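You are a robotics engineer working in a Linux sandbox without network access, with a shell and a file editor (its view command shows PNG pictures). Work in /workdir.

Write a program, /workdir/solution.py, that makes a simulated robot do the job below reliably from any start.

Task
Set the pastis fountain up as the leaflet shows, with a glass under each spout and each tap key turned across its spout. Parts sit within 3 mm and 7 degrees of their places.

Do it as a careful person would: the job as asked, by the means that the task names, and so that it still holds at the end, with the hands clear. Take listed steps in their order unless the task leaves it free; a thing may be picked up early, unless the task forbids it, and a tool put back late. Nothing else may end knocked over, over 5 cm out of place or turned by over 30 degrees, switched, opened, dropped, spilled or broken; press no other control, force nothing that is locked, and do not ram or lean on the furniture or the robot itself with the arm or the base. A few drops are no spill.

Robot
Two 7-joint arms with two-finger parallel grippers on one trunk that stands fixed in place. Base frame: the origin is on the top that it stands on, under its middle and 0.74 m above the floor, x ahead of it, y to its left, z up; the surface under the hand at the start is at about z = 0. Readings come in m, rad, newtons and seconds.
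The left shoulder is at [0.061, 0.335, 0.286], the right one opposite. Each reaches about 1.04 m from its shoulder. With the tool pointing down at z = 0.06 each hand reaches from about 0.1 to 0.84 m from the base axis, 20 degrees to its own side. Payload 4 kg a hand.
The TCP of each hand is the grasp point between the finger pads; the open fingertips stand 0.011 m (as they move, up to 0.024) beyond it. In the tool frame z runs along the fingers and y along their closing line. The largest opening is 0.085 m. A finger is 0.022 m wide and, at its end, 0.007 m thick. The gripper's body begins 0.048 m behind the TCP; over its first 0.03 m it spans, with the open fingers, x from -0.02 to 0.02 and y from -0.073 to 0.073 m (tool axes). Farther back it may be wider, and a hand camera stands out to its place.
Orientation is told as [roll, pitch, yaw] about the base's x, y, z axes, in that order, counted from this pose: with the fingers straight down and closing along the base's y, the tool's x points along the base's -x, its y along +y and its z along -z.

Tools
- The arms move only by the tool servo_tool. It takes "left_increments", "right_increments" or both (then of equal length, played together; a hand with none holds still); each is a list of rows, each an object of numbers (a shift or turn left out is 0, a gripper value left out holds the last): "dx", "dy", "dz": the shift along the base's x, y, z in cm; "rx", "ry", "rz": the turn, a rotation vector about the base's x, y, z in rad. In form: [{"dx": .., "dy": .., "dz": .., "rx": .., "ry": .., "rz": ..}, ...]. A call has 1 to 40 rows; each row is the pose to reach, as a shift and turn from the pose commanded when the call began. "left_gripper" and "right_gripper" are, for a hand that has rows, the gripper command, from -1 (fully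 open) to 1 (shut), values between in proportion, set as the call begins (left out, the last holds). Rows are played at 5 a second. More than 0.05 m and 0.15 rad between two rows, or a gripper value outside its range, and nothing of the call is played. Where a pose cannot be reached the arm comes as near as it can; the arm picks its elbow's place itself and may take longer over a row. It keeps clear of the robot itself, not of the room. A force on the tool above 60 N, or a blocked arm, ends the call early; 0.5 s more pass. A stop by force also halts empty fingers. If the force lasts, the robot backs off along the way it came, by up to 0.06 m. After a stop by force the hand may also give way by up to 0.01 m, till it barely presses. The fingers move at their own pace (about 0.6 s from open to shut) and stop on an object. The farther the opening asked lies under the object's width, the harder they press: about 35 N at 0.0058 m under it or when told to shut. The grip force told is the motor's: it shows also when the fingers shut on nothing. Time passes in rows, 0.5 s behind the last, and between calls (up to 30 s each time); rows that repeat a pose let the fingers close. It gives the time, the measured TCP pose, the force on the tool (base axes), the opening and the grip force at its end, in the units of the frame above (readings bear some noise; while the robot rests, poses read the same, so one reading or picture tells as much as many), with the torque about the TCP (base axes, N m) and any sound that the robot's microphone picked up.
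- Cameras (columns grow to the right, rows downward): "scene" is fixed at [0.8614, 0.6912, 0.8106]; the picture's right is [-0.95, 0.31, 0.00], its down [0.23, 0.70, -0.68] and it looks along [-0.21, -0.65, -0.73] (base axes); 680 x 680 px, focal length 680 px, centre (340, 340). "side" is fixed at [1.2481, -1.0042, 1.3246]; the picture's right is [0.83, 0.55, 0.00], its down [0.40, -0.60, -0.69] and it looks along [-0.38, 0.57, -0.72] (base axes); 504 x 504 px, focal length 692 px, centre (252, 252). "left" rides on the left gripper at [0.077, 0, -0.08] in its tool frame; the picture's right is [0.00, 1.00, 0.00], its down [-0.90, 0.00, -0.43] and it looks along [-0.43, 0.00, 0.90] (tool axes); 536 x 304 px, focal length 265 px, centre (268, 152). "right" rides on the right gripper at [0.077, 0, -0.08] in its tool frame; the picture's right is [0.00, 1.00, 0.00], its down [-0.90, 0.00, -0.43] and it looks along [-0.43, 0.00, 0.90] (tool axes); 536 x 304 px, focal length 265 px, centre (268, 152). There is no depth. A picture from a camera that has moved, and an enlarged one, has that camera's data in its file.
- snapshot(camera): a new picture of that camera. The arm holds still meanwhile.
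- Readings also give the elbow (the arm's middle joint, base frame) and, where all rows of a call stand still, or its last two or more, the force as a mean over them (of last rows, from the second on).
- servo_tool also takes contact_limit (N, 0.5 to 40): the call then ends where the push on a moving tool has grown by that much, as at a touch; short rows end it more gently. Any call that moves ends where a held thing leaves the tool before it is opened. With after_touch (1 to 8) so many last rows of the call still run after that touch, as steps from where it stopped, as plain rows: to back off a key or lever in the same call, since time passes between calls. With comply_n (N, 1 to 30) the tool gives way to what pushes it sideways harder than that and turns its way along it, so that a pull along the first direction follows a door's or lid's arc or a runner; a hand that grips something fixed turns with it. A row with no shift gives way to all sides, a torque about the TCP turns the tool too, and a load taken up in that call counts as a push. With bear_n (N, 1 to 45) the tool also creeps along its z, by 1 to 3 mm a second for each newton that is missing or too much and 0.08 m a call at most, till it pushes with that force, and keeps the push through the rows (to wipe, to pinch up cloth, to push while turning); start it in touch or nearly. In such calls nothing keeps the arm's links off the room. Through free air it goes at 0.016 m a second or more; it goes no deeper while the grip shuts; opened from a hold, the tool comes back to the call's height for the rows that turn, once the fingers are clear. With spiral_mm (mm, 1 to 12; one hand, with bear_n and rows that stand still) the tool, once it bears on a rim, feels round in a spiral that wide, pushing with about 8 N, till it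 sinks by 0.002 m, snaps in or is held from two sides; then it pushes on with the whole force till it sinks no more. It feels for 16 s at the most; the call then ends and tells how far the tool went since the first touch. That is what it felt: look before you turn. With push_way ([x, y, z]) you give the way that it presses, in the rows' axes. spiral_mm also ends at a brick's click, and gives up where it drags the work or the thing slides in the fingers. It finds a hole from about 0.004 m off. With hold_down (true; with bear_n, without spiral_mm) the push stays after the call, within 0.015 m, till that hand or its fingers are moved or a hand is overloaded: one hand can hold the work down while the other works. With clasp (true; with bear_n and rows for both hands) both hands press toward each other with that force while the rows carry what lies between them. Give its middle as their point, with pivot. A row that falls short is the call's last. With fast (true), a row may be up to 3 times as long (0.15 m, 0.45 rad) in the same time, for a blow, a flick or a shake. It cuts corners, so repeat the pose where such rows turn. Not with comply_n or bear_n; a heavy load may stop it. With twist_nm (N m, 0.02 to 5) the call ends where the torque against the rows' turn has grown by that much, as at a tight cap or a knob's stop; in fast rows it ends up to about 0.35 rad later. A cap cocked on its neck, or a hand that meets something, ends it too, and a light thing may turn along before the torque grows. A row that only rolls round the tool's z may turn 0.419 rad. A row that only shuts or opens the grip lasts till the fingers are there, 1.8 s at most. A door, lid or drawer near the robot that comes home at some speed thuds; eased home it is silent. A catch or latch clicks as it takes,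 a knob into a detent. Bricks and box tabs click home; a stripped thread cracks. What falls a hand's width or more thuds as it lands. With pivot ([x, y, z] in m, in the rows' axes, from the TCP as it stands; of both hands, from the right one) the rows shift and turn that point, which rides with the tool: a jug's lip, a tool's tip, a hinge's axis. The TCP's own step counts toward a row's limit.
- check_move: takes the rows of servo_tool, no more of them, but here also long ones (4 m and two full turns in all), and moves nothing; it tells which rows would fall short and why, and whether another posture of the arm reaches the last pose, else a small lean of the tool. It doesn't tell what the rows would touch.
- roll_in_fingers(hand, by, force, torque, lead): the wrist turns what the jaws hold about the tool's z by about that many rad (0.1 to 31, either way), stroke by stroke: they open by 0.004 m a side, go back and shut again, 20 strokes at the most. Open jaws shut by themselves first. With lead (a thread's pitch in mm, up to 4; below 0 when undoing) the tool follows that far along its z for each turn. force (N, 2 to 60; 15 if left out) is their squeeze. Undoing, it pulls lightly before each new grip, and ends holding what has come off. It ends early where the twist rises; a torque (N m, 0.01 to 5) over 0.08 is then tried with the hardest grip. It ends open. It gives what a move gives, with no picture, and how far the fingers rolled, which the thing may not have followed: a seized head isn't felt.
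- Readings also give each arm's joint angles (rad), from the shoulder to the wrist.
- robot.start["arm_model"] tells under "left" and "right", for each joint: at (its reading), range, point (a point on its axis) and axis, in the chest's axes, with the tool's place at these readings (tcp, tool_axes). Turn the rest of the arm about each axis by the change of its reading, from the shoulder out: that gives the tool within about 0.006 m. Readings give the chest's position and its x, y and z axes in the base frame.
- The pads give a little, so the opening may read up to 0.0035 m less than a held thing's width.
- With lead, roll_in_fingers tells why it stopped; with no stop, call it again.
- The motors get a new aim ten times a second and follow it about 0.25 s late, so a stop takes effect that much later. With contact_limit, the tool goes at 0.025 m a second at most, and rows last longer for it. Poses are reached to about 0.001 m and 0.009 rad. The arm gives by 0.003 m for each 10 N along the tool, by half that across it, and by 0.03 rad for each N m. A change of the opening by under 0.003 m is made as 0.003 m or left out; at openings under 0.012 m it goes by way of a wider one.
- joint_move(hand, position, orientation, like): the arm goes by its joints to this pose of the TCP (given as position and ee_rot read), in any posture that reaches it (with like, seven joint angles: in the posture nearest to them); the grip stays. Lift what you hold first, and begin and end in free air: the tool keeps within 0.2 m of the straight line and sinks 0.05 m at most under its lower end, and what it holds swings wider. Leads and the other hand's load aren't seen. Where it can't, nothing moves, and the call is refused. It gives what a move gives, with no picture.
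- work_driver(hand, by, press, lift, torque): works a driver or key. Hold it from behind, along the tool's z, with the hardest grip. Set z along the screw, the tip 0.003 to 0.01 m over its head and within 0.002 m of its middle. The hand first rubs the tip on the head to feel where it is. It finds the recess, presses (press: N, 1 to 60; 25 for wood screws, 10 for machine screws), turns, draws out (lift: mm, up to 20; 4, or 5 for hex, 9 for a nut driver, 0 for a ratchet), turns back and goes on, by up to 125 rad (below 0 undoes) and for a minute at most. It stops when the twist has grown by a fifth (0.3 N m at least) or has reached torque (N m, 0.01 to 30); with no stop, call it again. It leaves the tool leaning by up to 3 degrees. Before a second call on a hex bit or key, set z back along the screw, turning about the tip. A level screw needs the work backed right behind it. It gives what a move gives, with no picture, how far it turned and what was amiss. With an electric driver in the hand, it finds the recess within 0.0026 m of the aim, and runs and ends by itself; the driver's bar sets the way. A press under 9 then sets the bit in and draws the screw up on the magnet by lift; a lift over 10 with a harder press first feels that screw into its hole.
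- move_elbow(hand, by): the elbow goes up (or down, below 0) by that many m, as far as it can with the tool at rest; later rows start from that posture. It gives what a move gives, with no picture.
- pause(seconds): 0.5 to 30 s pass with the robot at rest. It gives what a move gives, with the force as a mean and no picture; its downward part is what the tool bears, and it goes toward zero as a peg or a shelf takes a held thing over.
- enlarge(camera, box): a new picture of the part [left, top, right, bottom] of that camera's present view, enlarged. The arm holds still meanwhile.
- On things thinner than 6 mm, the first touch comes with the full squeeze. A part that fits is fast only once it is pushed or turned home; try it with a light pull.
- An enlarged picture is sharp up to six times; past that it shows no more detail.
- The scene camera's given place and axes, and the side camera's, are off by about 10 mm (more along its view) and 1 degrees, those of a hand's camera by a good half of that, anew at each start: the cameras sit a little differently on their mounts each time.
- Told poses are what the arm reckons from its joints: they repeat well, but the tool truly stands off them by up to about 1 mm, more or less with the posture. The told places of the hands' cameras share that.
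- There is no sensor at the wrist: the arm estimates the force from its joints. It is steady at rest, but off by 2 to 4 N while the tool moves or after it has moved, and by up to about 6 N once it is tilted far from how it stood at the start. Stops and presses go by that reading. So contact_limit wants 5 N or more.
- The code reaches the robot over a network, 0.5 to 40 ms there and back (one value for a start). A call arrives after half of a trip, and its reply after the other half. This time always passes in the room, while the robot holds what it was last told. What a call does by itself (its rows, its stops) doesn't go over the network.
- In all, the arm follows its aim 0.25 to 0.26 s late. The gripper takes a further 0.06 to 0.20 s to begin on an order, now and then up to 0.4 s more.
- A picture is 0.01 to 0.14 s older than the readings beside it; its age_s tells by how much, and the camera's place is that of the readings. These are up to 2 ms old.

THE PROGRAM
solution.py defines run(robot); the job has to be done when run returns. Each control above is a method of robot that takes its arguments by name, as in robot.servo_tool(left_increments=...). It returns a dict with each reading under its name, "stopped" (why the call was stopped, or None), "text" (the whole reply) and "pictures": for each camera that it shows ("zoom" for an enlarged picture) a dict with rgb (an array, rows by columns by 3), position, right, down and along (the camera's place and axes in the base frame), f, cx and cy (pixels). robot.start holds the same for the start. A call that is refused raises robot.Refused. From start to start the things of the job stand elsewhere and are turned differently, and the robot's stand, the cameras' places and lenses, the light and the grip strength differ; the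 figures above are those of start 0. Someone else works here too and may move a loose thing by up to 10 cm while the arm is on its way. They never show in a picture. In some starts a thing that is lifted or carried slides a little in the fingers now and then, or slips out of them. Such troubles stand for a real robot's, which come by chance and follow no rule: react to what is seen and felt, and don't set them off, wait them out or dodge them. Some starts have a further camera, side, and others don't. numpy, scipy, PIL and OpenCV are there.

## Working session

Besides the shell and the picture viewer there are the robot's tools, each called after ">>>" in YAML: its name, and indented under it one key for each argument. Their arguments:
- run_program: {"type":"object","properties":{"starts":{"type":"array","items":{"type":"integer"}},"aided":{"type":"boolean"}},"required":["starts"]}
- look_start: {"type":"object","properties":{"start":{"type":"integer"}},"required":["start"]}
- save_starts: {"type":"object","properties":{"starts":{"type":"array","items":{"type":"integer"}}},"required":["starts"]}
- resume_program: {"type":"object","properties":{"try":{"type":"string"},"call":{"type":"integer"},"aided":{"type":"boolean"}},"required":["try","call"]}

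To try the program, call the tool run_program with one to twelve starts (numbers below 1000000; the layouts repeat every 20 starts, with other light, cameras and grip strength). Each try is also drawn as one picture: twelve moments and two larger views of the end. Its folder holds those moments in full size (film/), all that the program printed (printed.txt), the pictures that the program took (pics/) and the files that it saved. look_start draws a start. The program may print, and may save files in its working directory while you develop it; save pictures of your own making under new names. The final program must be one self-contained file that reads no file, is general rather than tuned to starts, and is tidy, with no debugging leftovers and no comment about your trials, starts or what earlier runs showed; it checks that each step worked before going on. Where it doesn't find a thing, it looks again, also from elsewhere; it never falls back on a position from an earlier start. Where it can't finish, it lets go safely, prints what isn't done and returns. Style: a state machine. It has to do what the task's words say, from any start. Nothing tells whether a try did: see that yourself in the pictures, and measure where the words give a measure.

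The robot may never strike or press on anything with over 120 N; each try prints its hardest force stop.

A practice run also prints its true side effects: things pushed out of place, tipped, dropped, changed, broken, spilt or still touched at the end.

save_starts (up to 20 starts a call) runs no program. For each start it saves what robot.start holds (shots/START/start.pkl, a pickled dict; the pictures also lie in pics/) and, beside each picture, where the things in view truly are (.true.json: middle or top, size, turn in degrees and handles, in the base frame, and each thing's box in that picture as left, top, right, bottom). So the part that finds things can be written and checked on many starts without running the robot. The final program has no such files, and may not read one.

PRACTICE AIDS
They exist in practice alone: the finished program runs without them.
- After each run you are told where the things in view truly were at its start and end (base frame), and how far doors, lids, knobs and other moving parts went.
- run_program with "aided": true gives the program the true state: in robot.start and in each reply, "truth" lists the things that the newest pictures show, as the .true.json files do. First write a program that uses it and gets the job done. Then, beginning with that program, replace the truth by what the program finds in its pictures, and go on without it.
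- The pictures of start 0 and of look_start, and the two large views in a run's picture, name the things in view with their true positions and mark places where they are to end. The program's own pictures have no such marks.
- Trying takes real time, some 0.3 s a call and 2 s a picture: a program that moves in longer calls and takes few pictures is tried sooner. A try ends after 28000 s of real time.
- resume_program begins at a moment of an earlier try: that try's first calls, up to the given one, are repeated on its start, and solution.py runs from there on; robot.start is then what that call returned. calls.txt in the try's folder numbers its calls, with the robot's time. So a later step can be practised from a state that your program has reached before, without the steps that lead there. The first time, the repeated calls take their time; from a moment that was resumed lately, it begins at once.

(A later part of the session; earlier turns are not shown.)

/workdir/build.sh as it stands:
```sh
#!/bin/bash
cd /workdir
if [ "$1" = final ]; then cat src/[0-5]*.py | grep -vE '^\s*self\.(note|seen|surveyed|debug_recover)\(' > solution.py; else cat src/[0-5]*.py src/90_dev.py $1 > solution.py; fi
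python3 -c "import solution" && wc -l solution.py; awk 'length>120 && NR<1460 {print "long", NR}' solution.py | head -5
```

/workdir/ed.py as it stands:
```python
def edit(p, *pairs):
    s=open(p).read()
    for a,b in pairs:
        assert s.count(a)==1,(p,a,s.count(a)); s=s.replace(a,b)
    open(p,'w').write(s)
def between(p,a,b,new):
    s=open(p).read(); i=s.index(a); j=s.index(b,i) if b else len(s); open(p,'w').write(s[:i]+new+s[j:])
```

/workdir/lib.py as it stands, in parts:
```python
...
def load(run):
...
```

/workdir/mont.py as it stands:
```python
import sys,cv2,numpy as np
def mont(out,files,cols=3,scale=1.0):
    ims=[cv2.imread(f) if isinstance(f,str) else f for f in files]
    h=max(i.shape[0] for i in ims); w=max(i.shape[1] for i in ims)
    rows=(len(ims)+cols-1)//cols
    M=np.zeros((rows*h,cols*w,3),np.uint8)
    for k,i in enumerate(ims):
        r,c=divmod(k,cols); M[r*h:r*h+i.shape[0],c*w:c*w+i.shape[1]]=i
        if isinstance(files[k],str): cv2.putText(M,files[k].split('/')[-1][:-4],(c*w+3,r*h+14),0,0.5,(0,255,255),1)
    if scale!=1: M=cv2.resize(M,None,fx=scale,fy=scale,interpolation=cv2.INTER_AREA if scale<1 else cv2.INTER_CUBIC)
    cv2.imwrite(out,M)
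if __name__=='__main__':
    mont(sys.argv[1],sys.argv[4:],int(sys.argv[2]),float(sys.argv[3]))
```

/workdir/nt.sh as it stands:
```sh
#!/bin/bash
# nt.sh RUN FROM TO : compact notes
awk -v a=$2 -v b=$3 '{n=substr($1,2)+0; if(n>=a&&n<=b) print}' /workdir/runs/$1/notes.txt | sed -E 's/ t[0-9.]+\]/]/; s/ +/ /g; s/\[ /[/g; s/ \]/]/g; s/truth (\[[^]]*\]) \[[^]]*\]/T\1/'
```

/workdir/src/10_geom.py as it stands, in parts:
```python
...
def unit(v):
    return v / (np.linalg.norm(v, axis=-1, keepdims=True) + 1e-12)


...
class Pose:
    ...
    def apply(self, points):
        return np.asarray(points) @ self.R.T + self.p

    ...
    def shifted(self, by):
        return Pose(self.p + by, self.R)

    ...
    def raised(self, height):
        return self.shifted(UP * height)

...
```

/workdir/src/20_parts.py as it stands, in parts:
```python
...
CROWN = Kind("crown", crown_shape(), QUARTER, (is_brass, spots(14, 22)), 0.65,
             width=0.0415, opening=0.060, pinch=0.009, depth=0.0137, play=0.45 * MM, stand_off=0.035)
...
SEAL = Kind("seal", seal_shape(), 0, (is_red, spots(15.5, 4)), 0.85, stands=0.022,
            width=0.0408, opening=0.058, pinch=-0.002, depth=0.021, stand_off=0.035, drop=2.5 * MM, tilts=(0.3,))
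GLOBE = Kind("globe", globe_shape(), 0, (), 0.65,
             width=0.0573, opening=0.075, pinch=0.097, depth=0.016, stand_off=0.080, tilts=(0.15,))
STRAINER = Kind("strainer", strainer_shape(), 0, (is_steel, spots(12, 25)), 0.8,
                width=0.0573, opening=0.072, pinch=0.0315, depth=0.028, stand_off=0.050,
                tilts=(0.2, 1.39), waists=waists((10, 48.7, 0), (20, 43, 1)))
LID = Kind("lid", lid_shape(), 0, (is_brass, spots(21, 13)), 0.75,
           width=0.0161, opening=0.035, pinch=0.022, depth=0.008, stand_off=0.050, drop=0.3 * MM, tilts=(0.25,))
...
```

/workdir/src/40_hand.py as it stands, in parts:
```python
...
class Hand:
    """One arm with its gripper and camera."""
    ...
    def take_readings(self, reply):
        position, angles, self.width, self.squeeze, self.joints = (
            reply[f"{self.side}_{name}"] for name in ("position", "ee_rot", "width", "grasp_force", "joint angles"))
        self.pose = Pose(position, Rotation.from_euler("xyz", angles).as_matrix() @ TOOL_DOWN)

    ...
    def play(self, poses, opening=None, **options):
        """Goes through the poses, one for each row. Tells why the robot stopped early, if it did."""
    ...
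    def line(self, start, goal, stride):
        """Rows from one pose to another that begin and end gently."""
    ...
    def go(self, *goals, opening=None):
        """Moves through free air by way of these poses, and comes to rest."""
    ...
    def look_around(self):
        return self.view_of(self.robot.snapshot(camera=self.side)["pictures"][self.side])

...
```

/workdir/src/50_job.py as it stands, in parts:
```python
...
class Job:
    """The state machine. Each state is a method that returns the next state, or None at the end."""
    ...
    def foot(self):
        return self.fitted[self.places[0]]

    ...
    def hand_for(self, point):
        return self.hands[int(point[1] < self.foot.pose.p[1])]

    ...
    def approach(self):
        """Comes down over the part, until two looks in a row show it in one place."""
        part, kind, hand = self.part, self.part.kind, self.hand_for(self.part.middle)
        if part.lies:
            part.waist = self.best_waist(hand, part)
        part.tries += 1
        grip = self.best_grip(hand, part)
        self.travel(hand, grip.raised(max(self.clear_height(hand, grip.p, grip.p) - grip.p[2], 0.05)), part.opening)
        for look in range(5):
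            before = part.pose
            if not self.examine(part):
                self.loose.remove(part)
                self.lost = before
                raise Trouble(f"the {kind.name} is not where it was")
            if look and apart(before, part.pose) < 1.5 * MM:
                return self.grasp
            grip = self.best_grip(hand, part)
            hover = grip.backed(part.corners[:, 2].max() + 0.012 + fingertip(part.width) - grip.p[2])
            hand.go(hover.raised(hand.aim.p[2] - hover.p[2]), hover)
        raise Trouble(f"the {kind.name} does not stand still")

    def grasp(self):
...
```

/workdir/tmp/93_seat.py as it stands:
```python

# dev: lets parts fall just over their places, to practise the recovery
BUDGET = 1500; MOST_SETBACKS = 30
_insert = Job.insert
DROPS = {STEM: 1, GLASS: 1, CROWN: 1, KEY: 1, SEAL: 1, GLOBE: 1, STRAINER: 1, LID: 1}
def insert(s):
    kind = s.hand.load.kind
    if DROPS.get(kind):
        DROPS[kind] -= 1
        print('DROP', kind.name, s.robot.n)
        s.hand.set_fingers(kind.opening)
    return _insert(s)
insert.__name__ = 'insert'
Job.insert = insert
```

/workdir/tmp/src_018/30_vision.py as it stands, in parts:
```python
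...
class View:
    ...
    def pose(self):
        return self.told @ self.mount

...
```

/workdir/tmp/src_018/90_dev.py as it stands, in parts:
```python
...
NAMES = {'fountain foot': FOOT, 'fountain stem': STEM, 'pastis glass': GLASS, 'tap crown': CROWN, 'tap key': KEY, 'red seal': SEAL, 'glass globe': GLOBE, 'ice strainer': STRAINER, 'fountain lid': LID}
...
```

View /workdir/tmp/m.png

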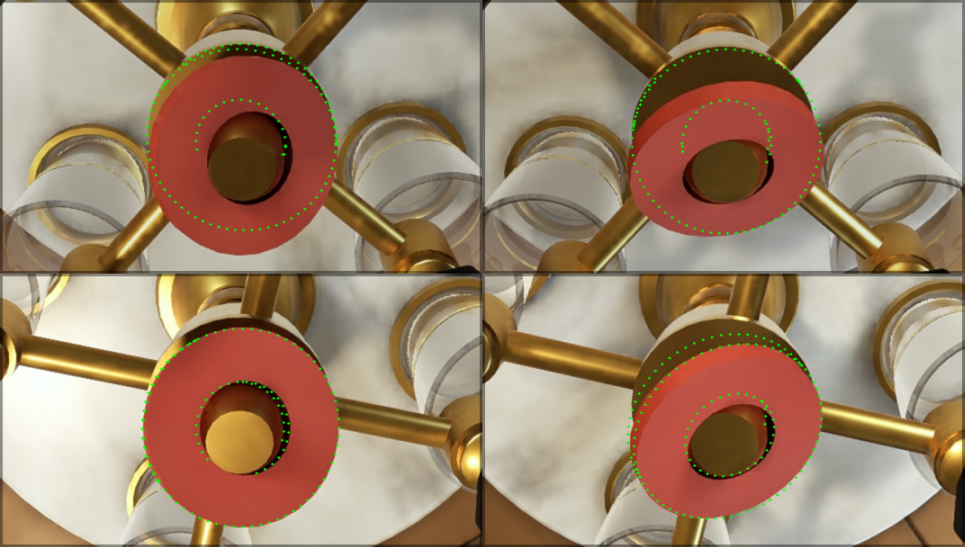

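```bash
cd /workdir && python3 - <<'E'
import pickle,numpy as np
s=pickle.load(open('shots/0/start.pkl','rb'))
for side in ('left','right'): print(np.round(s['arm_model'][side]['range'],2).tolist())
T=pickle.load(open('runs/021_start43/trace.pkl','rb'))
for n,name,r in T:
    if n in (400,404,463,465,466,483) and 'right_joint angles' in r: print(n,r['right_joint angles'],r['right_position'],r['right_ee_rot'],r['right_elbow'])
J=np.array([r[s+'_joint angles'] for n,name,r in T[:400] if 'right_joint angles' in r for s in ('left','right')])
print(J.min(0),J.max(0))
E
grep -B1 -A2 '|465|' runs/021_start43/printed.txt | cut -c1-250
```

```text
[[-3.05, 3.05], [-2.2, 2.2], [-3.05, 3.05], [0.03, 2.53], [-3.05, 3.05], [-2.04, 2.04], [-3.05, 3.05]]
[[-3.05, 3.05], [-2.2, 2.2], [-3.05, 3.05], [0.03, 2.53], [-3.05, 3.05], [-2.04, 2.04], [-3.05, 3.05]]
400 [0.309, 0.967, -0.773, 0.859, 0.616, 1.492, 1.096] [0.5895, 0.0112, 0.1988] [0.004, 0.0, -1.178] [0.39, -0.2323, 0.528]
404 [0.358, 0.977, -0.754, 0.918, 0.627, 1.405, 1.023] [0.5753, 0.0427, 0.175] [0.03, 0.0, -1.178] [0.3869, -0.2161, 0.525]
463 [0.377, 1.012, -0.909, 0.661, 0.737, 1.674, 1.653] [0.5841, 0.0373, 0.2383] [-0.005, 0.002, -0.602] [0.3921, -0.2071, 0.5131]
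465 [0.546, 1.15, -0.461, 0.325, 0.358, 2.051, 1.255] [0.5329, 0.0123, 0.2124] [-0.356, -0.047, -1.167] [0.39, -0.136, 0.46]
466 [0.546, 1.15, -0.461, 0.325, 0.358, 2.051, 1.255] [0.5329, 0.0123, 0.2125] [-0.354, -0.047, -1.167] [0.39, -0.136, 0.46]
483 [0.614, 1.15, 0.037, 0.276, -0.063, 2.063, 0.96] [0.5382, 0.0154, 0.2118] [-0.305, -0.173, -1.543] [0.3767, -0.1131, 0.4581]
[-0.925  0.295 -1.239  0.648 -0.237  0.642 -0.585] [0.62  1.101 0.325 1.979 0.808 1.738 3.07 ]
   at call 445
   |465| right hand out of reach, approached as far as the arm can: row 13 (row 13: joint 6 at its end (1 is at the shoulder); short by 0.028 m and 0.0 rad)
approach: the right hand did not get there: out of reach
   at call 465
```

```bash
cd /workdir && python3 - <<'E'
from ed import *
edit('src/50_job.py',('''        """Comes down over the part, until two looks in a row show it in one place."""
        part, kind, hand = self.part, self.part.kind, self.hand_for(self.part.middle)
''','''        """Comes down over the part, until two looks in a row show it in one place.
        For a part near the middle, the hands take turns at further tries."""
        part, kind = self.part, self.part.kind
        hand = self.hand_for(part.middle + [0, (0, 0.08, -0.08)[part.tries % 3], 0])
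'''))
E
./build.sh tmp/93_seat.py
```

```text
1566 solution.py
```

>>> run_program:
  starts: [43,38]
  aided: true

```text
start 43: the program ran to its end; ended at 1657 s after 663 calls; force stops 0; side effects: none; picture: runs/022_start43/film.png
truly, at the start (base frame, m): fountain foot middle [0.577, 0.043, 0.021], turned 86.0 degrees; fountain stem middle [0.69, -0.145, 0.063], turned 90.0 degrees; pastis glass middle [0.444, 0.436, 0.049], turned 90.0 degrees; pastis glass middle [0.69, -0.323, 0.049], turned 90.0 degrees; pastis glass middle [0.69, -0.233, 0.049], turned 90.0 degrees; pastis glass middle [0.534, 0.436, 0.049], turned 90.0 degrees; tap crown middle [0.547, -0.183, 0.035], turned 90.0 degrees; tap key middle [0.654, 0.44, 0.033], turned 90.0 degrees; tap key middle [0.607, -0.318, 0.033], turned 90.0 degrees; tap key middle [0.547, -0.318, 0.033], turned 90.0 degrees; tap key middle [0.624, 0.381, 0.033], turned 90.0 degrees; red seal middle [0.477, -0.308, 0.025], turned 90.0 degrees; glass globe middle [0.469, 0.301, 0.067], turned 90.0 degrees; ice strainer middle [0.58, 0.266, 0.033], turned 90.0 degrees; fountain lid middle [0.659, 0.309, 0.03], turned 90.0 degrees; fountain leaflet middle [0.294, -0.144, 0.133], turned 98.0 degrees
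truly, at the end (base frame, m): fountain foot middle [0.576, 0.043, 0.021], turned 86.0 degrees; fountain stem middle [0.576, 0.043, 0.071], turned 87.0 degrees; pastis glass middle [0.637, 0.096, 0.053], turned 89.0 degrees; pastis glass middle [0.516, -0.009, 0.053], turned 91.0 degrees; pastis glass middle [0.629, -0.017, 0.053], turned 101.0 degrees; pastis glass middle [0.524, 0.103, 0.053], turned 112.0 degrees; tap crown middle [0.576, 0.043, 0.131], turned 176.0 degrees; tap key middle [0.536, 0.089, 0.135], turned 41.0 degrees; tap key middle [0.616, -0.002, 0.135], turned 41.0 degrees; tap key middle [0.531, 0.004, 0.135], turned 131.0 degrees; tap key middle [0.622, 0.083, 0.135], turned 130.0 degrees; red seal middle [0.575, 0.043, 0.136], turned 135.0 degrees; glass globe middle [0.408, 0.25, 0.063], turned 157.0 degrees; ice strainer middle [0.596, 0.262, 0.033], turned 91.0 degrees; fountain lid middle [0.658, 0.309, 0.03], turned 90.0 degrees; dark fountain parts board middle [0.549, 0.346, 0.015], turned 90.0 degrees
DROP stem 63
insert: the stem has left the fingers
   at call 64
DROP glass 106
insert: the glass has left the fingers
   at call 107
   |122| stopped in row 3 (right hand): the held thing left the tool; the commanded pose is now the measured one
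grasp: the glass has left the fingers
   at call 122
DROP crown 239
insert: the crown has left the fingers
   at call 240
DROP tap key 290
insert: the tap key has left the fingers
   at call 291
DROP seal 408
insert: the seal has left the fingers
   at call 409
   |473| heard: thud
   |473| stopped in row 8 (left hand): the held thing left the tool; the commanded pose is now the measured one
carry: the globe has left the fingers
   at call 473
hunt: the globe is not found
   at call 492
hunt: the globe is not found
   at call 526
hunt: the globe is not found
   at call 560
hunt: the globe is not found
   at call 593
hunt: the globe is not found
   at call 627
hunt: the globe is not found
   at call 661
Not done: globe, strainer, lid

start 38: the program ran to its end; ended at 4457 s after 1501 calls; force stops 0; side effects: fountain globe broken; picture: runs/022_start38/film.png
truly, at the start (base frame, m): fountain foot middle [0.584, 0.036, 0.021], turned 92.0 degrees; fountain stem middle [0.687, -0.15, 0.063], turned 91.0 degrees; pastis glass middle [0.491, 0.404, 0.049], turned 87.0 degrees; pastis glass middle [0.689, -0.328, 0.049], turned 91.0 degrees; pastis glass middle [0.688, -0.238, 0.049], turned 91.0 degrees; pastis glass middle [0.581, 0.4, 0.049], turned 87.0 degrees; tap crown middle [0.545, -0.19, 0.035], turned 91.0 degrees; tap key middle [0.701, 0.399, 0.033], turned 87.0 degrees; tap key middle [0.606, -0.324, 0.033], turned 91.0 degrees; tap key middle [0.546, -0.325, 0.033], turned 91.0 degrees; tap key middle [0.668, 0.341, 0.033], turned 87.0 degrees; red seal middle [0.476, -0.315, 0.025], turned 91.0 degrees; glass globe middle [0.509, 0.268, 0.067], turned 87.0 degrees; ice strainer middle [0.62, 0.228, 0.033], turned 87.0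 degrees; fountain lid middle [0.7, 0.268, 0.03], turned 87.0 degrees; pale fountain parts board middle [0.585, -0.239, 0.015], turned 91.0 degrees
truly, at the end (base frame, m): fountain foot middle [0.584, 0.036, 0.021], turned 92.0 degrees; fountain stem middle [0.584, 0.036, 0.071], turned 88.0 degrees; pastis glass middle [0.526, 0.091, 0.053], turned 87.0 degrees; pastis glass middle [0.53, -0.023, 0.053], turned 91.0 degrees; pastis glass middle [0.642, -0.019, 0.053], turned 92.0 degrees; pastis glass middle [0.64, 0.095, 0.053], turned 110.0 degrees; tap crown middle [0.584, 0.037, 0.131], turned 1.0 degrees; tap key middle [0.527, 0.027, 0.023], turned 134.0 degrees; tap key middle [0.627, -0.005, 0.135], turned -173.0 degrees; tap key middle [0.532, -0.021, 0.043], turned -64.0 degrees; tap key middle [0.755, -0.004, 0.007], turned -11.0 degrees; red seal middle [0.585, 0.037, 0.136], turned -158.0 degrees; glass globe middle [8.902, -3.902, -60.685], turned -168.0 degrees; ice strainer middle [0.589, 0.282, 0.033], turned 130.0 degrees; fountain lid middle [0.7, 0.268, 0.03], turned 87.0 degrees; dark fountain parts board middle [0.592, 0.309, 0.015], turned 87.0 degrees
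rm can: row 21 (row 21: joint 4 at its end (1 is at the shoulder); short by 0.006 m and 0.0 rad)
hunt: the right hand did not get there: out of reach
   at call 903
   |972| right hand out of reach, approached as far as the arm can: row 16 (row 16: joint 4 at its end (1 is at the shoulder); short by 0.006 m and 0.0 rad)
hunt: the right hand did not get there: out of reach
   at call 972
   |1041| right hand out of reach, approached as far as the arm can: row 18 (row 18: joint 4 at its end (1 is at the shoulder); short by 0.007 m and 0.0 rad)
hunt: the right hand did not get there: out of reach
   at call 1041
hunt: the tap key is not found
   at call 1125
   |1194| right hand out of reach, approached as far as the arm can: row 16 (row 16: joint 4 at its end (1 is at the shoulder); short by 0.006 m and 0.0 rad)
hunt: the right hand did not get there: out of reach
   at call 1194
   |1263| right hand out of reach, approached as far as the arm can: row 18 (row 18: joint 4 at its end (1 is at the shoulder); short by 0.007 m and 0.0 rad)
hunt: the right hand did not get there: out of reach
   at call 1263
   |1339| right hand out of reach, approached as far as the arm can: row 21 (row 21: joint 4 at its end (1 is at the shoulder); short by 0.006 m and 0.0 rad)
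hunt: the right hand did not get there: out of reach
   at call 1339
   |1404| right hand out of reach, approached as far as the arm can: row 16 (row 16: joint 4 at its end (1 is at the shoulder); short by 0.007 m and 0.0 rad)
hunt: the right hand did not get there: out of reach
   at call 1404
   |1473| right hand out of reach, approached as far as the arm can: row 18 (row 18: joint 4 at its end (1 is at the shoulder); short by 0.008 m and 0.0 rad)
hunt: the right hand did not get there: out of reach
   at call 1473

    score = self.study(part) if best < 0.9 else 0
            ~~~~~~~~~~^^^^^^
  File "solution.py", line 1160, in study
    views.append(hand.look(part))
                 ~~~~~~~~~^^^^^^
  File "solution.py", line 941, in look
    return self.zoom(part.corners, 10 * MM)
           ~~~~~~~~~^^^^^^^^^^^^^^^^^^^^^^^
  File "solution.py", line 938, in zoom
    return self.view_of(self.robot.enlarge(camera=self.side, box=corners)["pictures"]["zoom"])
                        ~~~~~~~~~~~~~~~~~~^^^^^^^^^^^^^^^^^^^^^^^^^^^^^^^
  File "solution.py", line 1515, in call
    if s.n > BUDGET: raise SystemError('call budget')
                     ^^^^^^^^^^^^^^^^^^^^^^^^^^^^^^^^
SystemError: call budget
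```

```bash
cd /workdir && ./nt.sh 022_start43 462 530 | grep -v "check" | cut -c1-170; python3 - <<'E'
from lib import *
T=pickle.load(open('runs/022_start43/trace.pkl','rb'))
for n,name,r in T:
    if 468<=n<=474 and 'left_width' in r: print(n,r['left_position'],r['left_width'],r['left_grasp_force'])
for n,name,r in T:
    if n>473 and r.get('truth'):
        g=[t for t in r['truth'] if 'globe' in t['name']]
        if g: print(n,g[0]); break
L=[l for l in load('022_start43') if l['tag']=='survey' and l['call']>473]
mont('tmp/m.png',[np.clip(v.image[...,::-1],0,255).astype(np.uint8) for l in L[:2] for v in l['views']],2,0.9)
E
```

```text
[465] examine globe 1.06 [0.4674 0.3023 0.012] 0.0 t0.0 T[0.468, 0.301, 0.067] 90.0 0 err [-0.6 1.3 0.]
[467] examine globe 1.04 [0.4672 0.302 0.012] -0.0 t0.0 T[0.468, 0.301, 0.067] 90.0 0 err [-0.8 1. 0.]
[471] load globe 1.03 [0.4672 0.3026 0.0119] -0.1 t0.1 moved [-0.42 0.41 0.1] [-0.3 -0.2 -0.] T[0.468, 0.301, 0.067] 90.0 0 err [-0.9 1.6 -0.1]
[473] recover at [0.4674 0.3021 0.2789] 0.0532 0.0
[492] recover at [0.5919 0.0077 0.2996] 0.0852 0.0
[526] recover at [0.6077 0.0197 0.2996] 0.0852 0.0
468 [0.4677, 0.3023, 0.1287] 0.0752 0.1
469 [0.4678, 0.3022, 0.1287] 0.0572 17.8
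470 [0.4678, 0.3021, 0.1287] 0.0572 18.0
472 [0.467, 0.3017, 0.1532] 0.0572 18.0
473 [0.4674, 0.3021, 0.2789] 0.0532 0.0
474 [0.4674, 0.3021, 0.2789] 0.0752 0.1
474 {'name': 'glass globe', 'centre': [0.46, 0.237, 0.063], 'size': [0.11, 0.11, 0.11], 'yaw': 148.0, 'tilt': 54, 'foot_top_z': [-0.031, 0.157]}
```

View /workdir/tmp/m.png

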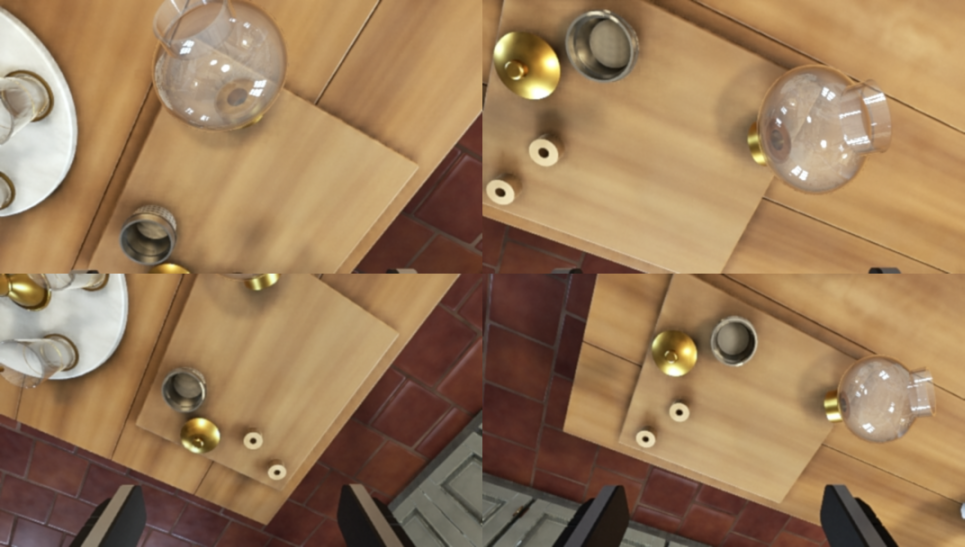

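```bash
cd /workdir && for d in runs/00[6-9]_* runs/01[0-8]_* runs/02[12]_*; do if [ -f $d/printed.txt ]; then n=$(grep -c DROP $d/printed.txt); s=$(grep -E "has left the fingers|slid in" $d/printed.txt | grep -v '^insert' | sed -E 's/: the / /; s/ has left the fingers//' | uniq | tr '\n' ';'); [ -n "$s" -a $n -lt 7 ] && echo "${d#runs/} $s"; fi; done; ls -d runs/00[6-9]_* runs/01[0-8]_* runs/02[12]_* | wc -l; python3 - <<'E'
from lib import *
T=pickle.load(open('runs/022_start43/trace.pkl','rb'))
print([ (n,[(t['centre'],t['tilt']) for t in r['truth'] if 'globe' in t['name']]) for n,name,r in T if n in(476,478,500,650) and r.get('truth')])
for n,name,r in T:
    if 468<=n<=474 and 'left_width' in r: print(n,r['left_wrist_force'])
E
```

```text
009_start8 carry crown;carry strainer;
010_start10 line_up tap key slid in the fingers;
010_start17 carry strainer;
010_start28 line_up glass slid in the fingers;
010_start7 grasp glass;line_up tap key slid in the fingers;
010_start8 line_up tap key slid in the fingers;
011_start20 grasp glass;
011_start21 line_up glass slid in the fingers;grasp tap key;
011_start22 line_up crown slid in the fingers;
011_start8 carry tap key;
012_start21 carry lid;
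012_start27 carry stem;
013_start30 carry tap key;
013_start31 carry tap key;
014_start32 carry stem;carry glass;
014_start33 carry stem;carry glass;carry tap key;carry strainer;
014_start34 carry stem;
017_start41 carry seal;line_up seal;
017_start43 grasp seal;
017_start44 carry globe;
017_start46 grasp glass;
017_start47 grasp lid;
017_start48 line_up glass slid in the fingers;grasp strainer;
017_start49 carry glass;
018_start43 carry tap key;grasp tap key;
022_start43 grasp glass;carry globe;
65
[(476, [([0.408, 0.25, 0.063], 54)]), (478, [([0.408, 0.25, 0.063], 54)]), (500, [([0.408, 0.25, 0.063], 54)]), (650, [([0.408, 0.25, 0.063], 54)])]
468 [1.0, 0.6, 0.1]
469 [0.9, -0.1, 0.1]
470 [1.1, -0.1, 0.0]
472 [0.4, 0.4, -1.4]
473 [1.6, 0.8, 1.1]
474 [0.8, 1.8, 0.5]
```

```bash
cd /workdir && cat > tmp/94_falls.py <<'E'

# dev: how do parts land?
RISE = {CROWN: 0.12, GLOBE: 0.15, STRAINER: 0.22, LID: 0.25, SEAL: 0.15}
def choose(s):
    rng = np.random.default_rng(int(abs(s.foot.pose.p[0]) * 1e6) + s.robot.n)
    todo = [k for k in RISE if any(p.kind is k for p in s.loose)]
    if not todo: return s.finish
    kind = todo[-1]; part = s.part = next(p for p in s.loose if p.kind is kind)
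    s.place = next(p for p in s.places if p.kind is kind); origin = part.pose.p
    top = RISE.pop(kind)
    s.approach(); s.grasp(); hand = s.hand
    length = rng.uniform(0.04, 0.18); rise = min(length, top - 0.025)
    a = hand.aim.raised(rise); b = a.shifted(unit((s.foot.pose.p - a.p) * [1, 1, 0]) * (length - rise))
    poses = hand.line(hand.aim, a, 0.025) + (hand.line(a, b, 0.025) if length > rise else [])
    hand.play(poses[:-3]); hand.load = None; hand.play(poses[-3:] + poses[-1:] * 6, kind.opening)
    hand.go(hand.aim.raised(max(0, 0.3 - hand.aim.p[2]))); hand.look_around()
    t = [(np.round((t['centre'] - origin) * 100).astype(int), t['tilt']) for t in s.robot.truth if NAMES.get(t['name']) is kind]
    print('FALL', kind.name, round(rise + 0.025, 2), round(length - rise, 2), t)
    return s.choose
choose.__name__ = 'choose'
Job.choose = choose
_run = run
def run(robot):
    import contextlib
    with contextlib.redirect_stdout(io.StringIO()) as out: _run(robot)
    open('falls.txt', 'w').write(out.getvalue())
E
./build.sh tmp/94_falls.py
```

```text
1578 solution.py
```

>>> run_program:
  starts: [0,1,2,3,4,5,6,7]
  aided: true

```text
start 0: the program ran to its end; ended at 186 s after 113 calls; force stops 0; side effects: fountain crown was dropped, not set down; fountain strainer was dropped, not set down; fountain globe was dropped, not set down; picture: runs/023_start0/film.png
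truly, at the start (base frame, m): fountain foot middle [0.583, 0.046, 0.021], turned 81.0 degrees; fountain stem middle [0.698, -0.144, 0.063], turned 90.0 degrees; pastis glass middle [0.507, 0.435, 0.049], turned 86.0 degrees; pastis glass middle [0.698, -0.322, 0.049], turned 90.0 degrees; pastis glass middle [0.698, -0.232, 0.049], turned 90.0 degrees; pastis glass middle [0.596, 0.429, 0.049], turned 86.0 degrees; tap crown middle [0.555, -0.182, 0.035], turned 90.0 degrees; tap key middle [0.716, 0.425, 0.033], turned 86.0 degrees; tap key middle [0.615, -0.317, 0.033], turned 90.0 degrees; tap key middle [0.555, -0.317, 0.033], turned 90.0 degrees; tap key middle [0.682, 0.367, 0.033], turned 86.0 degrees; red seal middle [0.485, -0.307, 0.025], turned 90.0 degrees; glass globe middle [0.522, 0.299, 0.067], turned 86.0 degrees; ice strainer middle [0.631, 0.256, 0.033], turned 86.0 degrees; fountain lid middle [0.712, 0.294, 0.03], turned 86.0 degrees; fountain leaflet middle [0.302, -0.111, 0.133], turned 91.0 degrees
truly, at the end (base frame, m): fountain foot middle [0.583, 0.046, 0.021], turned 81.0 degrees; fountain stem middle [0.698, -0.144, 0.063], turned 90.0 degrees; pastis glass middle [0.507, 0.435, 0.049], turned 86.0 degrees; pastis glass middle [0.698, -0.322, 0.049], turned 90.0 degrees; pastis glass middle [0.698, -0.232, 0.049], turned 90.0 degrees; pastis glass middle [0.596, 0.429, 0.049], turned 86.0 degrees; tap crown middle [0.558, -0.167, 0.035], turned 90.0 degrees; tap key middle [0.716, 0.425, 0.033], turned 86.0 degrees; tap key middle [0.615, -0.317, 0.033], turned 90.0 degrees; tap key middle [0.555, -0.317, 0.033], turned 90.0 degrees; tap key middle [0.682, 0.367, 0.033], turned 86.0 degrees; red seal middle [0.484, -0.309,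 0.025], turned 89.0 degrees; glass globe middle [0.521, 0.298, 0.067], turned 85.0 degrees; ice strainer middle [0.632, 0.256, 0.033], turned 84.0 degrees; fountain lid middle [0.712, 0.294, 0.03], turned 86.0 degrees; dark fountain parts board middle [0.605, 0.338, 0.015], turned 86.0 degrees

start 1: the program ran to its end; ended at 132 s after 74 calls; force stops 0; side effects: fountain strainer is still touched; picture: runs/023_start1/film.png
truly, at the start (base frame, m): fountain foot middle [0.583, 0.038, 0.021], turned 92.0 degrees; fountain stem middle [0.697, -0.154, 0.063], turned 88.0 degrees; pastis glass middle [0.507, 0.422, 0.049], turned 84.0 degrees; pastis glass middle [0.691, -0.332, 0.049], turned 88.0 degrees; pastis glass middle [0.694, -0.242, 0.049], turned 88.0 degrees; pastis glass middle [0.597, 0.413, 0.049], turned 84.0 degrees; tap crown middle [0.553, -0.187, 0.035], turned 88.0 degrees; tap key middle [0.717, 0.405, 0.033], turned 84.0 degrees; tap key middle [0.608, -0.324, 0.033], turned 88.0 degrees; tap key middle [0.548, -0.322, 0.033], turned 88.0 degrees; tap key middle [0.681, 0.349, 0.033], turned 84.0 degrees; red seal middle [0.479, -0.31, 0.025], turned 88.0 degrees; glass globe middle [0.518, 0.285, 0.067], turned 84.0 degrees; ice strainer middle [0.626, 0.239, 0.033], turned 84.0 degrees; fountain lid middle [0.708, 0.275, 0.03], turned 84.0 degrees; pale fountain parts board middle [0.591, -0.239, 0.015], turned 88.0 degrees
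truly, at the end (base frame, m): fountain foot middle [0.583, 0.038, 0.021], turned 92.0 degrees; fountain stem middle [0.697, -0.154, 0.063], turned 88.0 degrees; pastis glass middle [0.507, 0.422, 0.049], turned 84.0 degrees; pastis glass middle [0.691, -0.332, 0.049], turned 88.0 degrees; pastis glass middle [0.694, -0.242, 0.049], turned 88.0 degrees; pastis glass middle [0.597, 0.413, 0.049], turned 84.0 degrees; tap crown middle [0.553, -0.187, 0.035], turned 88.0 degrees; tap key middle [0.717, 0.405, 0.033], turned 84.0 degrees; tap key middle [0.608, -0.324, 0.033], turned 88.0 degrees; tap key middle [0.548, -0.322, 0.033], turned 88.0 degrees; tap key middle [0.681, 0.349, 0.033], turned 84.0 degrees; red seal middle [0.483, -0.301, 0.025], turned 173.0 degrees; glass globe middle [0.518, 0.285, 0.067], turned 84.0 degrees; ice strainer middle [0.626, 0.24, 0.097], turned 84.0 degrees; fountain lid middle [0.644, 0.297, 0.03], turned 84.0 degrees; dark fountain parts board middle [0.602, 0.322, 0.015], turned 84.0 degrees

start 2: the program ran to its end; ended at 175 s after 106 calls; force stops 0; side effects: none; picture: runs/023_start2/film.png
truly, at the start (base frame, m): fountain foot middle [0.575, 0.05, 0.021], turned 90.0 degrees; fountain stem middle [0.693, -0.154, 0.063], turned 89.0 degrees; pastis glass middle [0.449, 0.428, 0.049], turned 87.0 degrees; pastis glass middle [0.691, -0.332, 0.049], turned 89.0 degrees; pastis glass middle [0.692, -0.242, 0.049], turned 89.0 degrees; pastis glass middle [0.539, 0.423, 0.049], turned 87.0 degrees; tap crown middle [0.55, -0.19, 0.035], turned 89.0 degrees; tap key middle [0.659, 0.422, 0.033], turned 87.0 degrees; tap key middle [0.608, -0.326, 0.033], turned 89.0 degrees; tap key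 middle [0.548, -0.325, 0.033], turned 89.0 degrees; tap key middle [0.626, 0.363, 0.033], turned 87.0 degrees; red seal middle [0.478, -0.314, 0.025], turned 89.0 degrees; glass globe middle [0.467, 0.292, 0.067], turned 87.0 degrees; ice strainer middle [0.577, 0.251, 0.033], turned 87.0 degrees; fountain lid middle [0.657, 0.291, 0.03], turned 87.0 degrees; fountain leaflet middle [0.282, -0.124, 0.133], turned 94.0 degrees
truly, at the end (base frame, m): fountain foot middle [0.575, 0.05, 0.021], turned 90.0 degrees; fountain stem middle [0.693, -0.154, 0.063], turned 89.0 degrees; pastis glass middle [0.449, 0.428, 0.049], turned 87.0 degrees; pastis glass middle [0.691, -0.332, 0.049], turned 89.0 degrees; pastis glass middle [0.692, -0.242, 0.049], turned 89.0 degrees; pastis glass middle [0.539, 0.423, 0.049], turned 87.0 degrees; tap crown middle [0.547, -0.192, 0.035], turned 88.0 degrees; tap key middle [0.659, 0.422, 0.033], turned 87.0 degrees; tap key middle [0.608, -0.326, 0.033], turned 89.0 degrees; tap key middle [0.548, -0.325, 0.033], turned 89.0 degrees; tap key middle [0.626, 0.363, 0.033], turned 87.0 degrees; red seal middle [0.479, -0.314, 0.025], turned 92.0 degrees; glass globe middle [0.465, 0.292, 0.067], turned 86.0 degrees; ice strainer middle [0.576, 0.251, 0.033], turned 86.0 degrees; fountain lid middle [0.652, 0.24, 0.03], turned 87.0 degrees; dark fountain parts board middle [0.549, 0.333, 0.015], turned 87.0 degrees

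start 3: the program ran to its end; ended at 142 s after 84 calls; force stops 0; side effects: fountain strainer is still touched; picture: runs/023_start3/film.png
truly, at the start (base frame, m): fountain foot middle [0.577, 0.043, 0.021], turned 86.0 degrees; fountain stem middle [0.69, -0.145, 0.063], turned 90.0 degrees; pastis glass middle [0.444, 0.436, 0.049], turned 90.0 degrees; pastis glass middle [0.69, -0.323, 0.049], turned 90.0 degrees; pastis glass middle [0.69, -0.233, 0.049], turned 90.0 degrees; pastis glass middle [0.534, 0.436, 0.049], turned 90.0 degrees; tap crown middle [0.547, -0.183, 0.035], turned 90.0 degrees; tap key middle [0.654, 0.44, 0.033], turned 90.0 degrees; tap key middle [0.607, -0.318, 0.033], turned 90.0 degrees; tap key middle [0.547, -0.318, 0.033], turned 90.0 degrees; tap key middle [0.624, 0.381, 0.033], turned 90.0 degrees; red seal middle [0.477, -0.308, 0.025], turned 90.0 degrees; glass globe middle [0.469, 0.301, 0.067], turned 90.0 degrees; ice strainer middle [0.58, 0.266, 0.033], turned 90.0 degrees; fountain lid middle [0.659, 0.309, 0.03], turned 90.0 degrees; fountain leaflet middle [0.294, -0.144, 0.133], turned 98.0 degrees
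truly, at the end (base frame, m): fountain foot middle [0.577, 0.043, 0.021], turned 86.0 degrees; fountain stem middle [0.69, -0.145, 0.063], turned 90.0 degrees; pastis glass middle [0.444, 0.436, 0.049], turned 90.0 degrees; pastis glass middle [0.69, -0.323, 0.049], turned 90.0 degrees; pastis glass middle [0.69, -0.233, 0.049], turned 90.0 degrees; pastis glass middle [0.534, 0.436, 0.049], turned 90.0 degrees; tap crown middle [0.547, -0.183, 0.035], turned 90.0 degrees; tap key middle [0.654, 0.44, 0.033], turned 90.0 degrees; tap key middle [0.607, -0.318, 0.033], turned 90.0 degrees; tap key middle [0.547, -0.318, 0.033], turned 90.0 degrees; tap key middle [0.624, 0.381, 0.033], turned 90.0 degrees; red seal middle [0.483, -0.301, 0.025], turned 97.0 degrees; glass globe middle [0.469, 0.301, 0.067], turned 90.0 degrees; ice strainer middle [0.58, 0.266, 0.098], turned 90.0 degrees; fountain lid middle [0.659, 0.312, 0.03], turned 96.0 degrees; dark fountain parts board middle [0.549, 0.346, 0.015], turned 90.0 degrees

start 4: the program ran to its end; ended at 185 s after 115 calls; force stops 0; side effects: fountain globe was dropped, not set down; fountain crown was dropped, not set down; fountain strainer was dropped, not set down; picture: runs/023_start4/film.png
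truly, at the start (base frame, m): fountain foot middle [0.609, 0.053, 0.021], turned 92.0 degrees; fountain stem middle [0.687, -0.153, 0.063], turned 93.0 degrees; pastis glass middle [0.449, 0.414, 0.049], turned 96.0 degrees; pastis glass middle [0.696, -0.331, 0.049], turned 93.0 degrees; pastis glass middle [0.692, -0.241, 0.049], turned 93.0 degrees; pastis glass middle [0.539, 0.424, 0.049], turned 96.0 degrees; tap crown middle [0.546, -0.198, 0.035], turned 93.0 degrees; tap key middle [0.658, 0.441, 0.033], turned 96.0 degrees; tap key middle [0.613, -0.33, 0.033], turned 93.0 degrees; tap key middle [0.553, -0.333, 0.033], turned 93.0 degrees; tap key middle [0.634, 0.379, 0.033], turned 96.0 degrees; red seal middle [0.483, -0.327, 0.025], turned 93.0 degrees; glass globe middle [0.489, 0.283, 0.067], turned 96.0 degrees; ice strainer middle [0.604, 0.26, 0.033], turned 96.0 degrees; fountain lid middle [0.677, 0.312, 0.03], turned 96.0 degrees; fountain leaflet middle [0.299, -0.123, 0.133], turned 94.0 degrees
truly, at the end (base frame, m): fountain foot middle [0.609, 0.053, 0.021], turned 92.0 degrees; fountain stem middle [0.687, -0.153, 0.063], turned 93.0 degrees; pastis glass middle [0.449, 0.414, 0.049], turned 96.0 degrees; pastis glass middle [0.696, -0.331, 0.049], turned 93.0 degrees; pastis glass middle [0.692, -0.241, 0.049], turned 93.0 degrees; pastis glass middle [0.539, 0.424, 0.049], turned 96.0 degrees; tap crown middle [0.553, -0.17, 0.035], turned 93.0 degrees; tap key middle [0.658, 0.441, 0.033], turned 96.0 degrees; tap key middle [0.613, -0.33, 0.033], turned 93.0 degrees; tap key middle [0.553, -0.333, 0.033], turned 93.0 degrees; tap key middle [0.634, 0.379, 0.033], turned 96.0 degrees; red seal middle [0.497, -0.295, 0.015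], turned -168.0 degrees; glass globe middle [0.489, 0.282, 0.067], turned 98.0 degrees; ice strainer middle [0.601, 0.259, 0.033], turned 100.0 degrees; fountain lid middle [0.676, 0.312, 0.03], turned 94.0 degrees; dark fountain parts board middle [0.563, 0.336, 0.015], turned 96.0 degrees

start 5: the program ran to its end; ended at 142 s after 84 calls; force stops 0; side effects: fountain strainer is still touched; picture: runs/023_start5/film.png
truly, at the start (base frame, m): fountain foot middle [0.572, 0.052, 0.021], turned 97.0 degrees; fountain stem middle [0.69, -0.145, 0.063], turned 89.0 degrees; pastis glass middle [0.479, 0.442, 0.049], turned 91.0 degrees; pastis glass middle [0.687, -0.323, 0.049], turned 89.0 degrees; pastis glass middle [0.689, -0.233, 0.049], turned 89.0 degrees; pastis glass middle [0.569, 0.442, 0.049], turned 91.0 degrees; tap crown middle [0.547, -0.181, 0.035], turned 89.0 degrees; tap key middle [0.689, 0.449, 0.033], turned 91.0 degrees; tap key middle [0.604, -0.317, 0.033], turned 89.0 degrees; tap key middle [0.544, -0.316, 0.033], turned 89.0 degrees; tap key middle [0.659, 0.388, 0.033], turned 91.0 degrees; red seal middle [0.475, -0.305, 0.025], turned 89.0 degrees; glass globe middle [0.505, 0.307, 0.067], turned 91.0 degrees; ice strainer middle [0.618, 0.273, 0.033], turned 91.0 degrees; fountain lid middle [0.695, 0.318, 0.03], turned 91.0 degrees; pale fountain parts board middle [0.586, -0.232, 0.015], turned 89.0 degrees
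truly, at the end (base frame, m): fountain foot middle [0.572, 0.052, 0.021], turned 97.0 degrees; fountain stem middle [0.69, -0.145, 0.063], turned 89.0 degrees; pastis glass middle [0.479, 0.442, 0.049], turned 91.0 degrees; pastis glass middle [0.687, -0.323, 0.049], turned 89.0 degrees; pastis glass middle [0.689, -0.233, 0.049], turned 89.0 degrees; pastis glass middle [0.569, 0.442, 0.049], turned 91.0 degrees; tap crown middle [0.547, -0.181, 0.035], turned 89.0 degrees; tap key middle [0.689, 0.449, 0.033], turned 91.0 degrees; tap key middle [0.604, -0.317, 0.033], turned 89.0 degrees; tap key middle [0.544, -0.316, 0.033], turned 89.0 degrees; tap key middle [0.659, 0.388, 0.033], turned 91.0 degrees; red seal middle [0.481, -0.282, 0.022], turned 89.0 degrees; glass globe middle [0.505, 0.307, 0.067], turned 91.0 degrees; ice strainer middle [0.618, 0.275, 0.098], turned 91.0 degrees; fountain lid middle [0.695, 0.317, 0.03], turned 95.0 degrees; dark fountain parts board middle [0.585, 0.353, 0.015], turned 91.0 degrees

start 6: the program ran to its end; ended at 162 s after 100 calls; force stops 0; side effects: fountain globe is still touched; picture: runs/023_start6/film.png
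truly, at the start (base frame, m): fountain foot middle [0.554, 0.041, 0.021], turned 91.0 degrees; fountain stem middle [0.691, -0.137, 0.063], turned 91.0 degrees; pastis glass middle [0.472, 0.424, 0.049], turned 86.0 degrees; pastis glass middle [0.694, -0.315, 0.049], turned 91.0 degrees; pastis glass middle [0.693, -0.225, 0.049], turned 91.0 degrees; pastis glass middle [0.562, 0.418, 0.049], turned 86.0 degrees; tap crown middle [0.549, -0.177, 0.035], turned 91.0 degrees; tap key middle [0.682, 0.415, 0.033], turned 86.0 degrees; tap key middle [0.611, -0.311, 0.033], turned 91.0 degrees; tap key middle [0.551, -0.312, 0.033], turned 91.0 degrees; tap key middle [0.648, 0.358, 0.033], turned 86.0 degrees; red seal middle [0.481, -0.303, 0.025], turned 91.0 degrees; glass globe middle [0.488, 0.287, 0.067], turned 86.0 degrees; ice strainer middle [0.598, 0.245, 0.033], turned 86.0 degrees; fountain lid middle [0.678, 0.284, 0.03], turned 86.0 degrees; fountain leaflet middle [0.303, -0.16, 0.133], turned 92.0 degrees
truly, at the end (base frame, m): fountain foot middle [0.554, 0.041, 0.021], turned 91.0 degrees; fountain stem middle [0.691, -0.137, 0.063], turned 91.0 degrees; pastis glass middle [0.472, 0.424, 0.049], turned 86.0 degrees; pastis glass middle [0.694, -0.315, 0.049], turned 91.0 degrees; pastis glass middle [0.693, -0.225, 0.049], turned 91.0 degrees; pastis glass middle [0.562, 0.418, 0.049], turned 86.0 degrees; tap crown middle [0.549, -0.177, 0.035], turned 91.0 degrees; tap key middle [0.682, 0.415, 0.033], turned 86.0 degrees; tap key middle [0.611, -0.311, 0.033], turned 91.0 degrees; tap key middle [0.551, -0.312, 0.033], turned 91.0 degrees; tap key middle [0.648, 0.358, 0.033], turned 86.0 degrees; red seal middle [0.467, -0.327, 0.02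], turned 106.0 degrees; glass globe middle [0.487, 0.288, 0.132], turned 86.0 degrees; ice strainer middle [0.596, 0.244, 0.033], turned 85.0 degrees; fountain lid middle [0.675, 0.285, 0.03], turned 88.0 degrees; dark fountain parts board middle [0.571, 0.327, 0.015], turned 86.0 degrees

start 7: the program ran to its end; ended at 183 s after 112 calls; force stops 0; side effects: none; picture: runs/023_start7/film.png
truly, at the start (base frame, m): fountain foot middle [0.566, 0.044, 0.021], turned 84.0 degrees; fountain stem middle [0.689, -0.162, 0.063], turned 91.0 degrees; pastis glass middle [0.445, 0.433, 0.049], turned 84.0 degrees; pastis glass middle [0.691, -0.34, 0.049], turned 91.0 degrees; pastis glass middle [0.69, -0.25, 0.049], turned 91.0 degrees; pastis glass middle [0.534, 0.423, 0.049], turned 84.0 degrees; tap crown middle [0.546, -0.201, 0.035], turned 91.0 degrees; tap key middle [0.654, 0.415, 0.033], turned 84.0 degrees; tap key middle [0.608, -0.336, 0.033], turned 91.0 degrees; tap key middle [0.548, -0.336, 0.033], turned 91.0 degrees; tap key middle [0.618, 0.358, 0.033], turned 84.0 degrees; red seal middle [0.478, -0.327, 0.025], turned 91.0 degrees; glass globe middle [0.455, 0.296, 0.067], turned 84.0 degrees; ice strainer middle [0.562, 0.249, 0.033], turned 84.0 degrees; fountain lid middle [0.645, 0.284, 0.03], turned 84.0 degrees; fountain leaflet middle [0.278, -0.144, 0.133], turned 97.0 degrees
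truly, at the end (base frame, m): fountain foot middle [0.566, 0.044, 0.021], turned 84.0 degrees; fountain stem middle [0.689, -0.162, 0.063], turned 91.0 degrees; pastis glass middle [0.445, 0.433, 0.049], turned 84.0 degrees; pastis glass middle [0.691, -0.34, 0.049], turned 91.0 degrees; pastis glass middle [0.69, -0.25, 0.049], turned 91.0 degrees; pastis glass middle [0.534, 0.423, 0.049], turned 84.0 degrees; tap crown middle [0.546, -0.201, 0.035], turned 91.0 degrees; tap key middle [0.654, 0.415, 0.033], turned 84.0 degrees; tap key middle [0.608, -0.336, 0.033], turned 91.0 degrees; tap key middle [0.548, -0.336, 0.033], turned 91.0 degrees; tap key middle [0.618, 0.358, 0.033], turned 84.0 degrees; red seal middle [0.477, -0.327, 0.025], turned 90.0 degrees; glass globe middle [0.387, 0.127, 0.05], turned -71.0 degrees; ice strainer middle [0.555, 0.253, 0.033], turned 81.0 degrees; fountain lid middle [0.645, 0.284, 0.03], turned 82.0 degrees; dark fountain parts board middle [0.539, 0.332, 0.015], turned 84.0 degrees
```

```bash
cd /workdir && for i in 0 1 2 3 4 5 6 7; do echo "$i: $(grep FALL runs/023_start$i/falls.txt | sed -E 's/FALL //; s/array//g; s/ +/ /g; s/[][()]//g' | tr '\n' ';')"; done; grep -v FALL runs/023_start1/falls.txt | tail -8
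```

```text
0: seal 0.15 0.0 0, 0, 0, 0;lid 0.13 0.0 0, 0, 2, 0;strainer 0.18 0.0 0, 0, 2, 0;globe 0.15 0.01 0, 0, 6, 0;crown 0.12 0.07 0, 1, 2, 0;
1: seal 0.15 0.03 0, 1, 0, 149;
2: seal 0.15 0.01 0, 0, 0, 0;strainer 0.11 0.0 0, 0, 2, 0;globe 0.15 0.03 0, 0, 6, 0;crown 0.12 0.02 0, 0, 2, 0;
3: seal 0.15 0.03 1, 1, 0, 32;lid 0.2 0.0 0, 0, 2, 0;
4: seal 0.14 0.0  1, 3, -1, 0;lid 0.13 0.0 0, 0, 2, 0;strainer 0.16 0.0 0, 0, 2, 0;globe 0.15 0.05 0, 0, 6, 0;crown 0.12 0.06 1, 3, 2, 0;
5: seal 0.15 0.05 1, 2, 0, 24;lid 0.13 0.0 0, 0, 2, 0;
6: seal 0.15 0.03 -1, -2, 0, 17;lid 0.2 0.0 0, 0, 2, 0;strainer 0.09 0.0 0, 0, 2, 0;
7: seal 0.13 0.0 0, 0, 0, 0;lid 0.18 0.0 0, 0, 2, 0;strainer 0.1 0.0 -1, 1, 2, 0;globe 0.15 0.0  -6, -17, 4, 54;crown 0.12 0.01 0, 0, 2, 0;
   |56| heard: thud
choose: the lid is not where it was
   at call 61
choose: the rows must be a list of 1 to 40 entries
   at call 72
ts=(0.15, 1.665), waists=((0.048, 0.0258, 0.0), (0.048, 0.0258, 3.141592653589793), (0.08700000000000001, 0.028, 0.0), (0.08700000000000001, 0.028, 3.141592653589793), (0.008, 0.044, 0.0), (0.008, 0.044, 3.141592653589793))), base=Place(kind=Kind(name='foot', shape=<<run_path>.Shape object at 0x7f3998281010>, period=1.5707963267948966, colour=(), plain=0.85, stands=0.0, width=0.0, opening=0.0, pinch=0.0, ahead=0.0, depth=0.0, play=0.0006, stand_off=0.0, drop=0.0, tilts=(), waists=()), base=None, seat=<<run_path>.Pose object at 0x7f39976be0f0>), seat=<<run_path>.Pose object at 0x7f39976be750>), seat=<<run_path>.Pose object at 0x7f39976becf0>), seat=<<run_path>.Pose object at 0x7f39976bf230>)
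```

```bash
cd /workdir && python3 - <<'E'
from lib import *
class R: start=pickle.load(open('/workdir/shots/18/start.pkl','rb'))
h=Hand(R(),'right'); print(h.reach,h.wrist,h.shoulder)
T=pickle.load(open('runs/022_start38/trace.pkl','rb'))
for n,name,r in T:
    if n in (901,902,903,972,1041) and 'right_width' in r:
        h.take_readings(r); print(n,h.pose.p,r['right_joint angles'],np.linalg.norm(h.pose.apply(h.wrist)-h.shoulder))
# bend model against joint 6
E=[]
for run in ('021_start43','022_start38','016_start35'):
  for n,name,r in pickle.load(open(f'runs/{run}/trace.pkl','rb')):
    if 'right_width' in r:
        h.take_readings(r); a=h.pose.apply(h.wrist)-h.shoulder
        E.append((np.arccos(unit(a)@h.pose.R[:,2])-0.7*np.arccos(min(np.linalg.norm(a)/h.reach,1)),h.joints[5]))
E=np.array(E); print(np.percentile(E[:,0]-E[:,1],[0,5,50,95,100]),E.max(0), E[E[:,1]>2][:3])
E
```

```text
0.7272585539687035 [-0.     -0.     -0.3095] [ 0.057  -0.3346  0.2859]
901 [ 0.6976 -0.0314  0.1976] [0.436, 1.265, -0.473, 0.021, 0.476, 1.848, -0.003] 0.7394900913042477
903 [ 0.6984 -0.0403  0.1975] [0.422, 1.265, -0.557, 0.021, 0.552, 1.857, 1.611] 0.739547665175827
972 [ 0.699  -0.0392  0.1983] [0.419, 1.257, -0.426, 0.037, 0.419, 1.847, 1.005] 0.7390896002295959
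1041 [ 0.6987 -0.0371  0.1977] [0.424, 1.251, -0.283, 0.044, 0.279, 1.843, 0.504] 0.7393972172133672
[-0.1201  0.0196  0.2272  0.3708  0.4929] [2.2639 2.063 ] [[2.229  2.051 ]
 [2.2277 2.051 ]
 [2.2414 2.056 ]]
```

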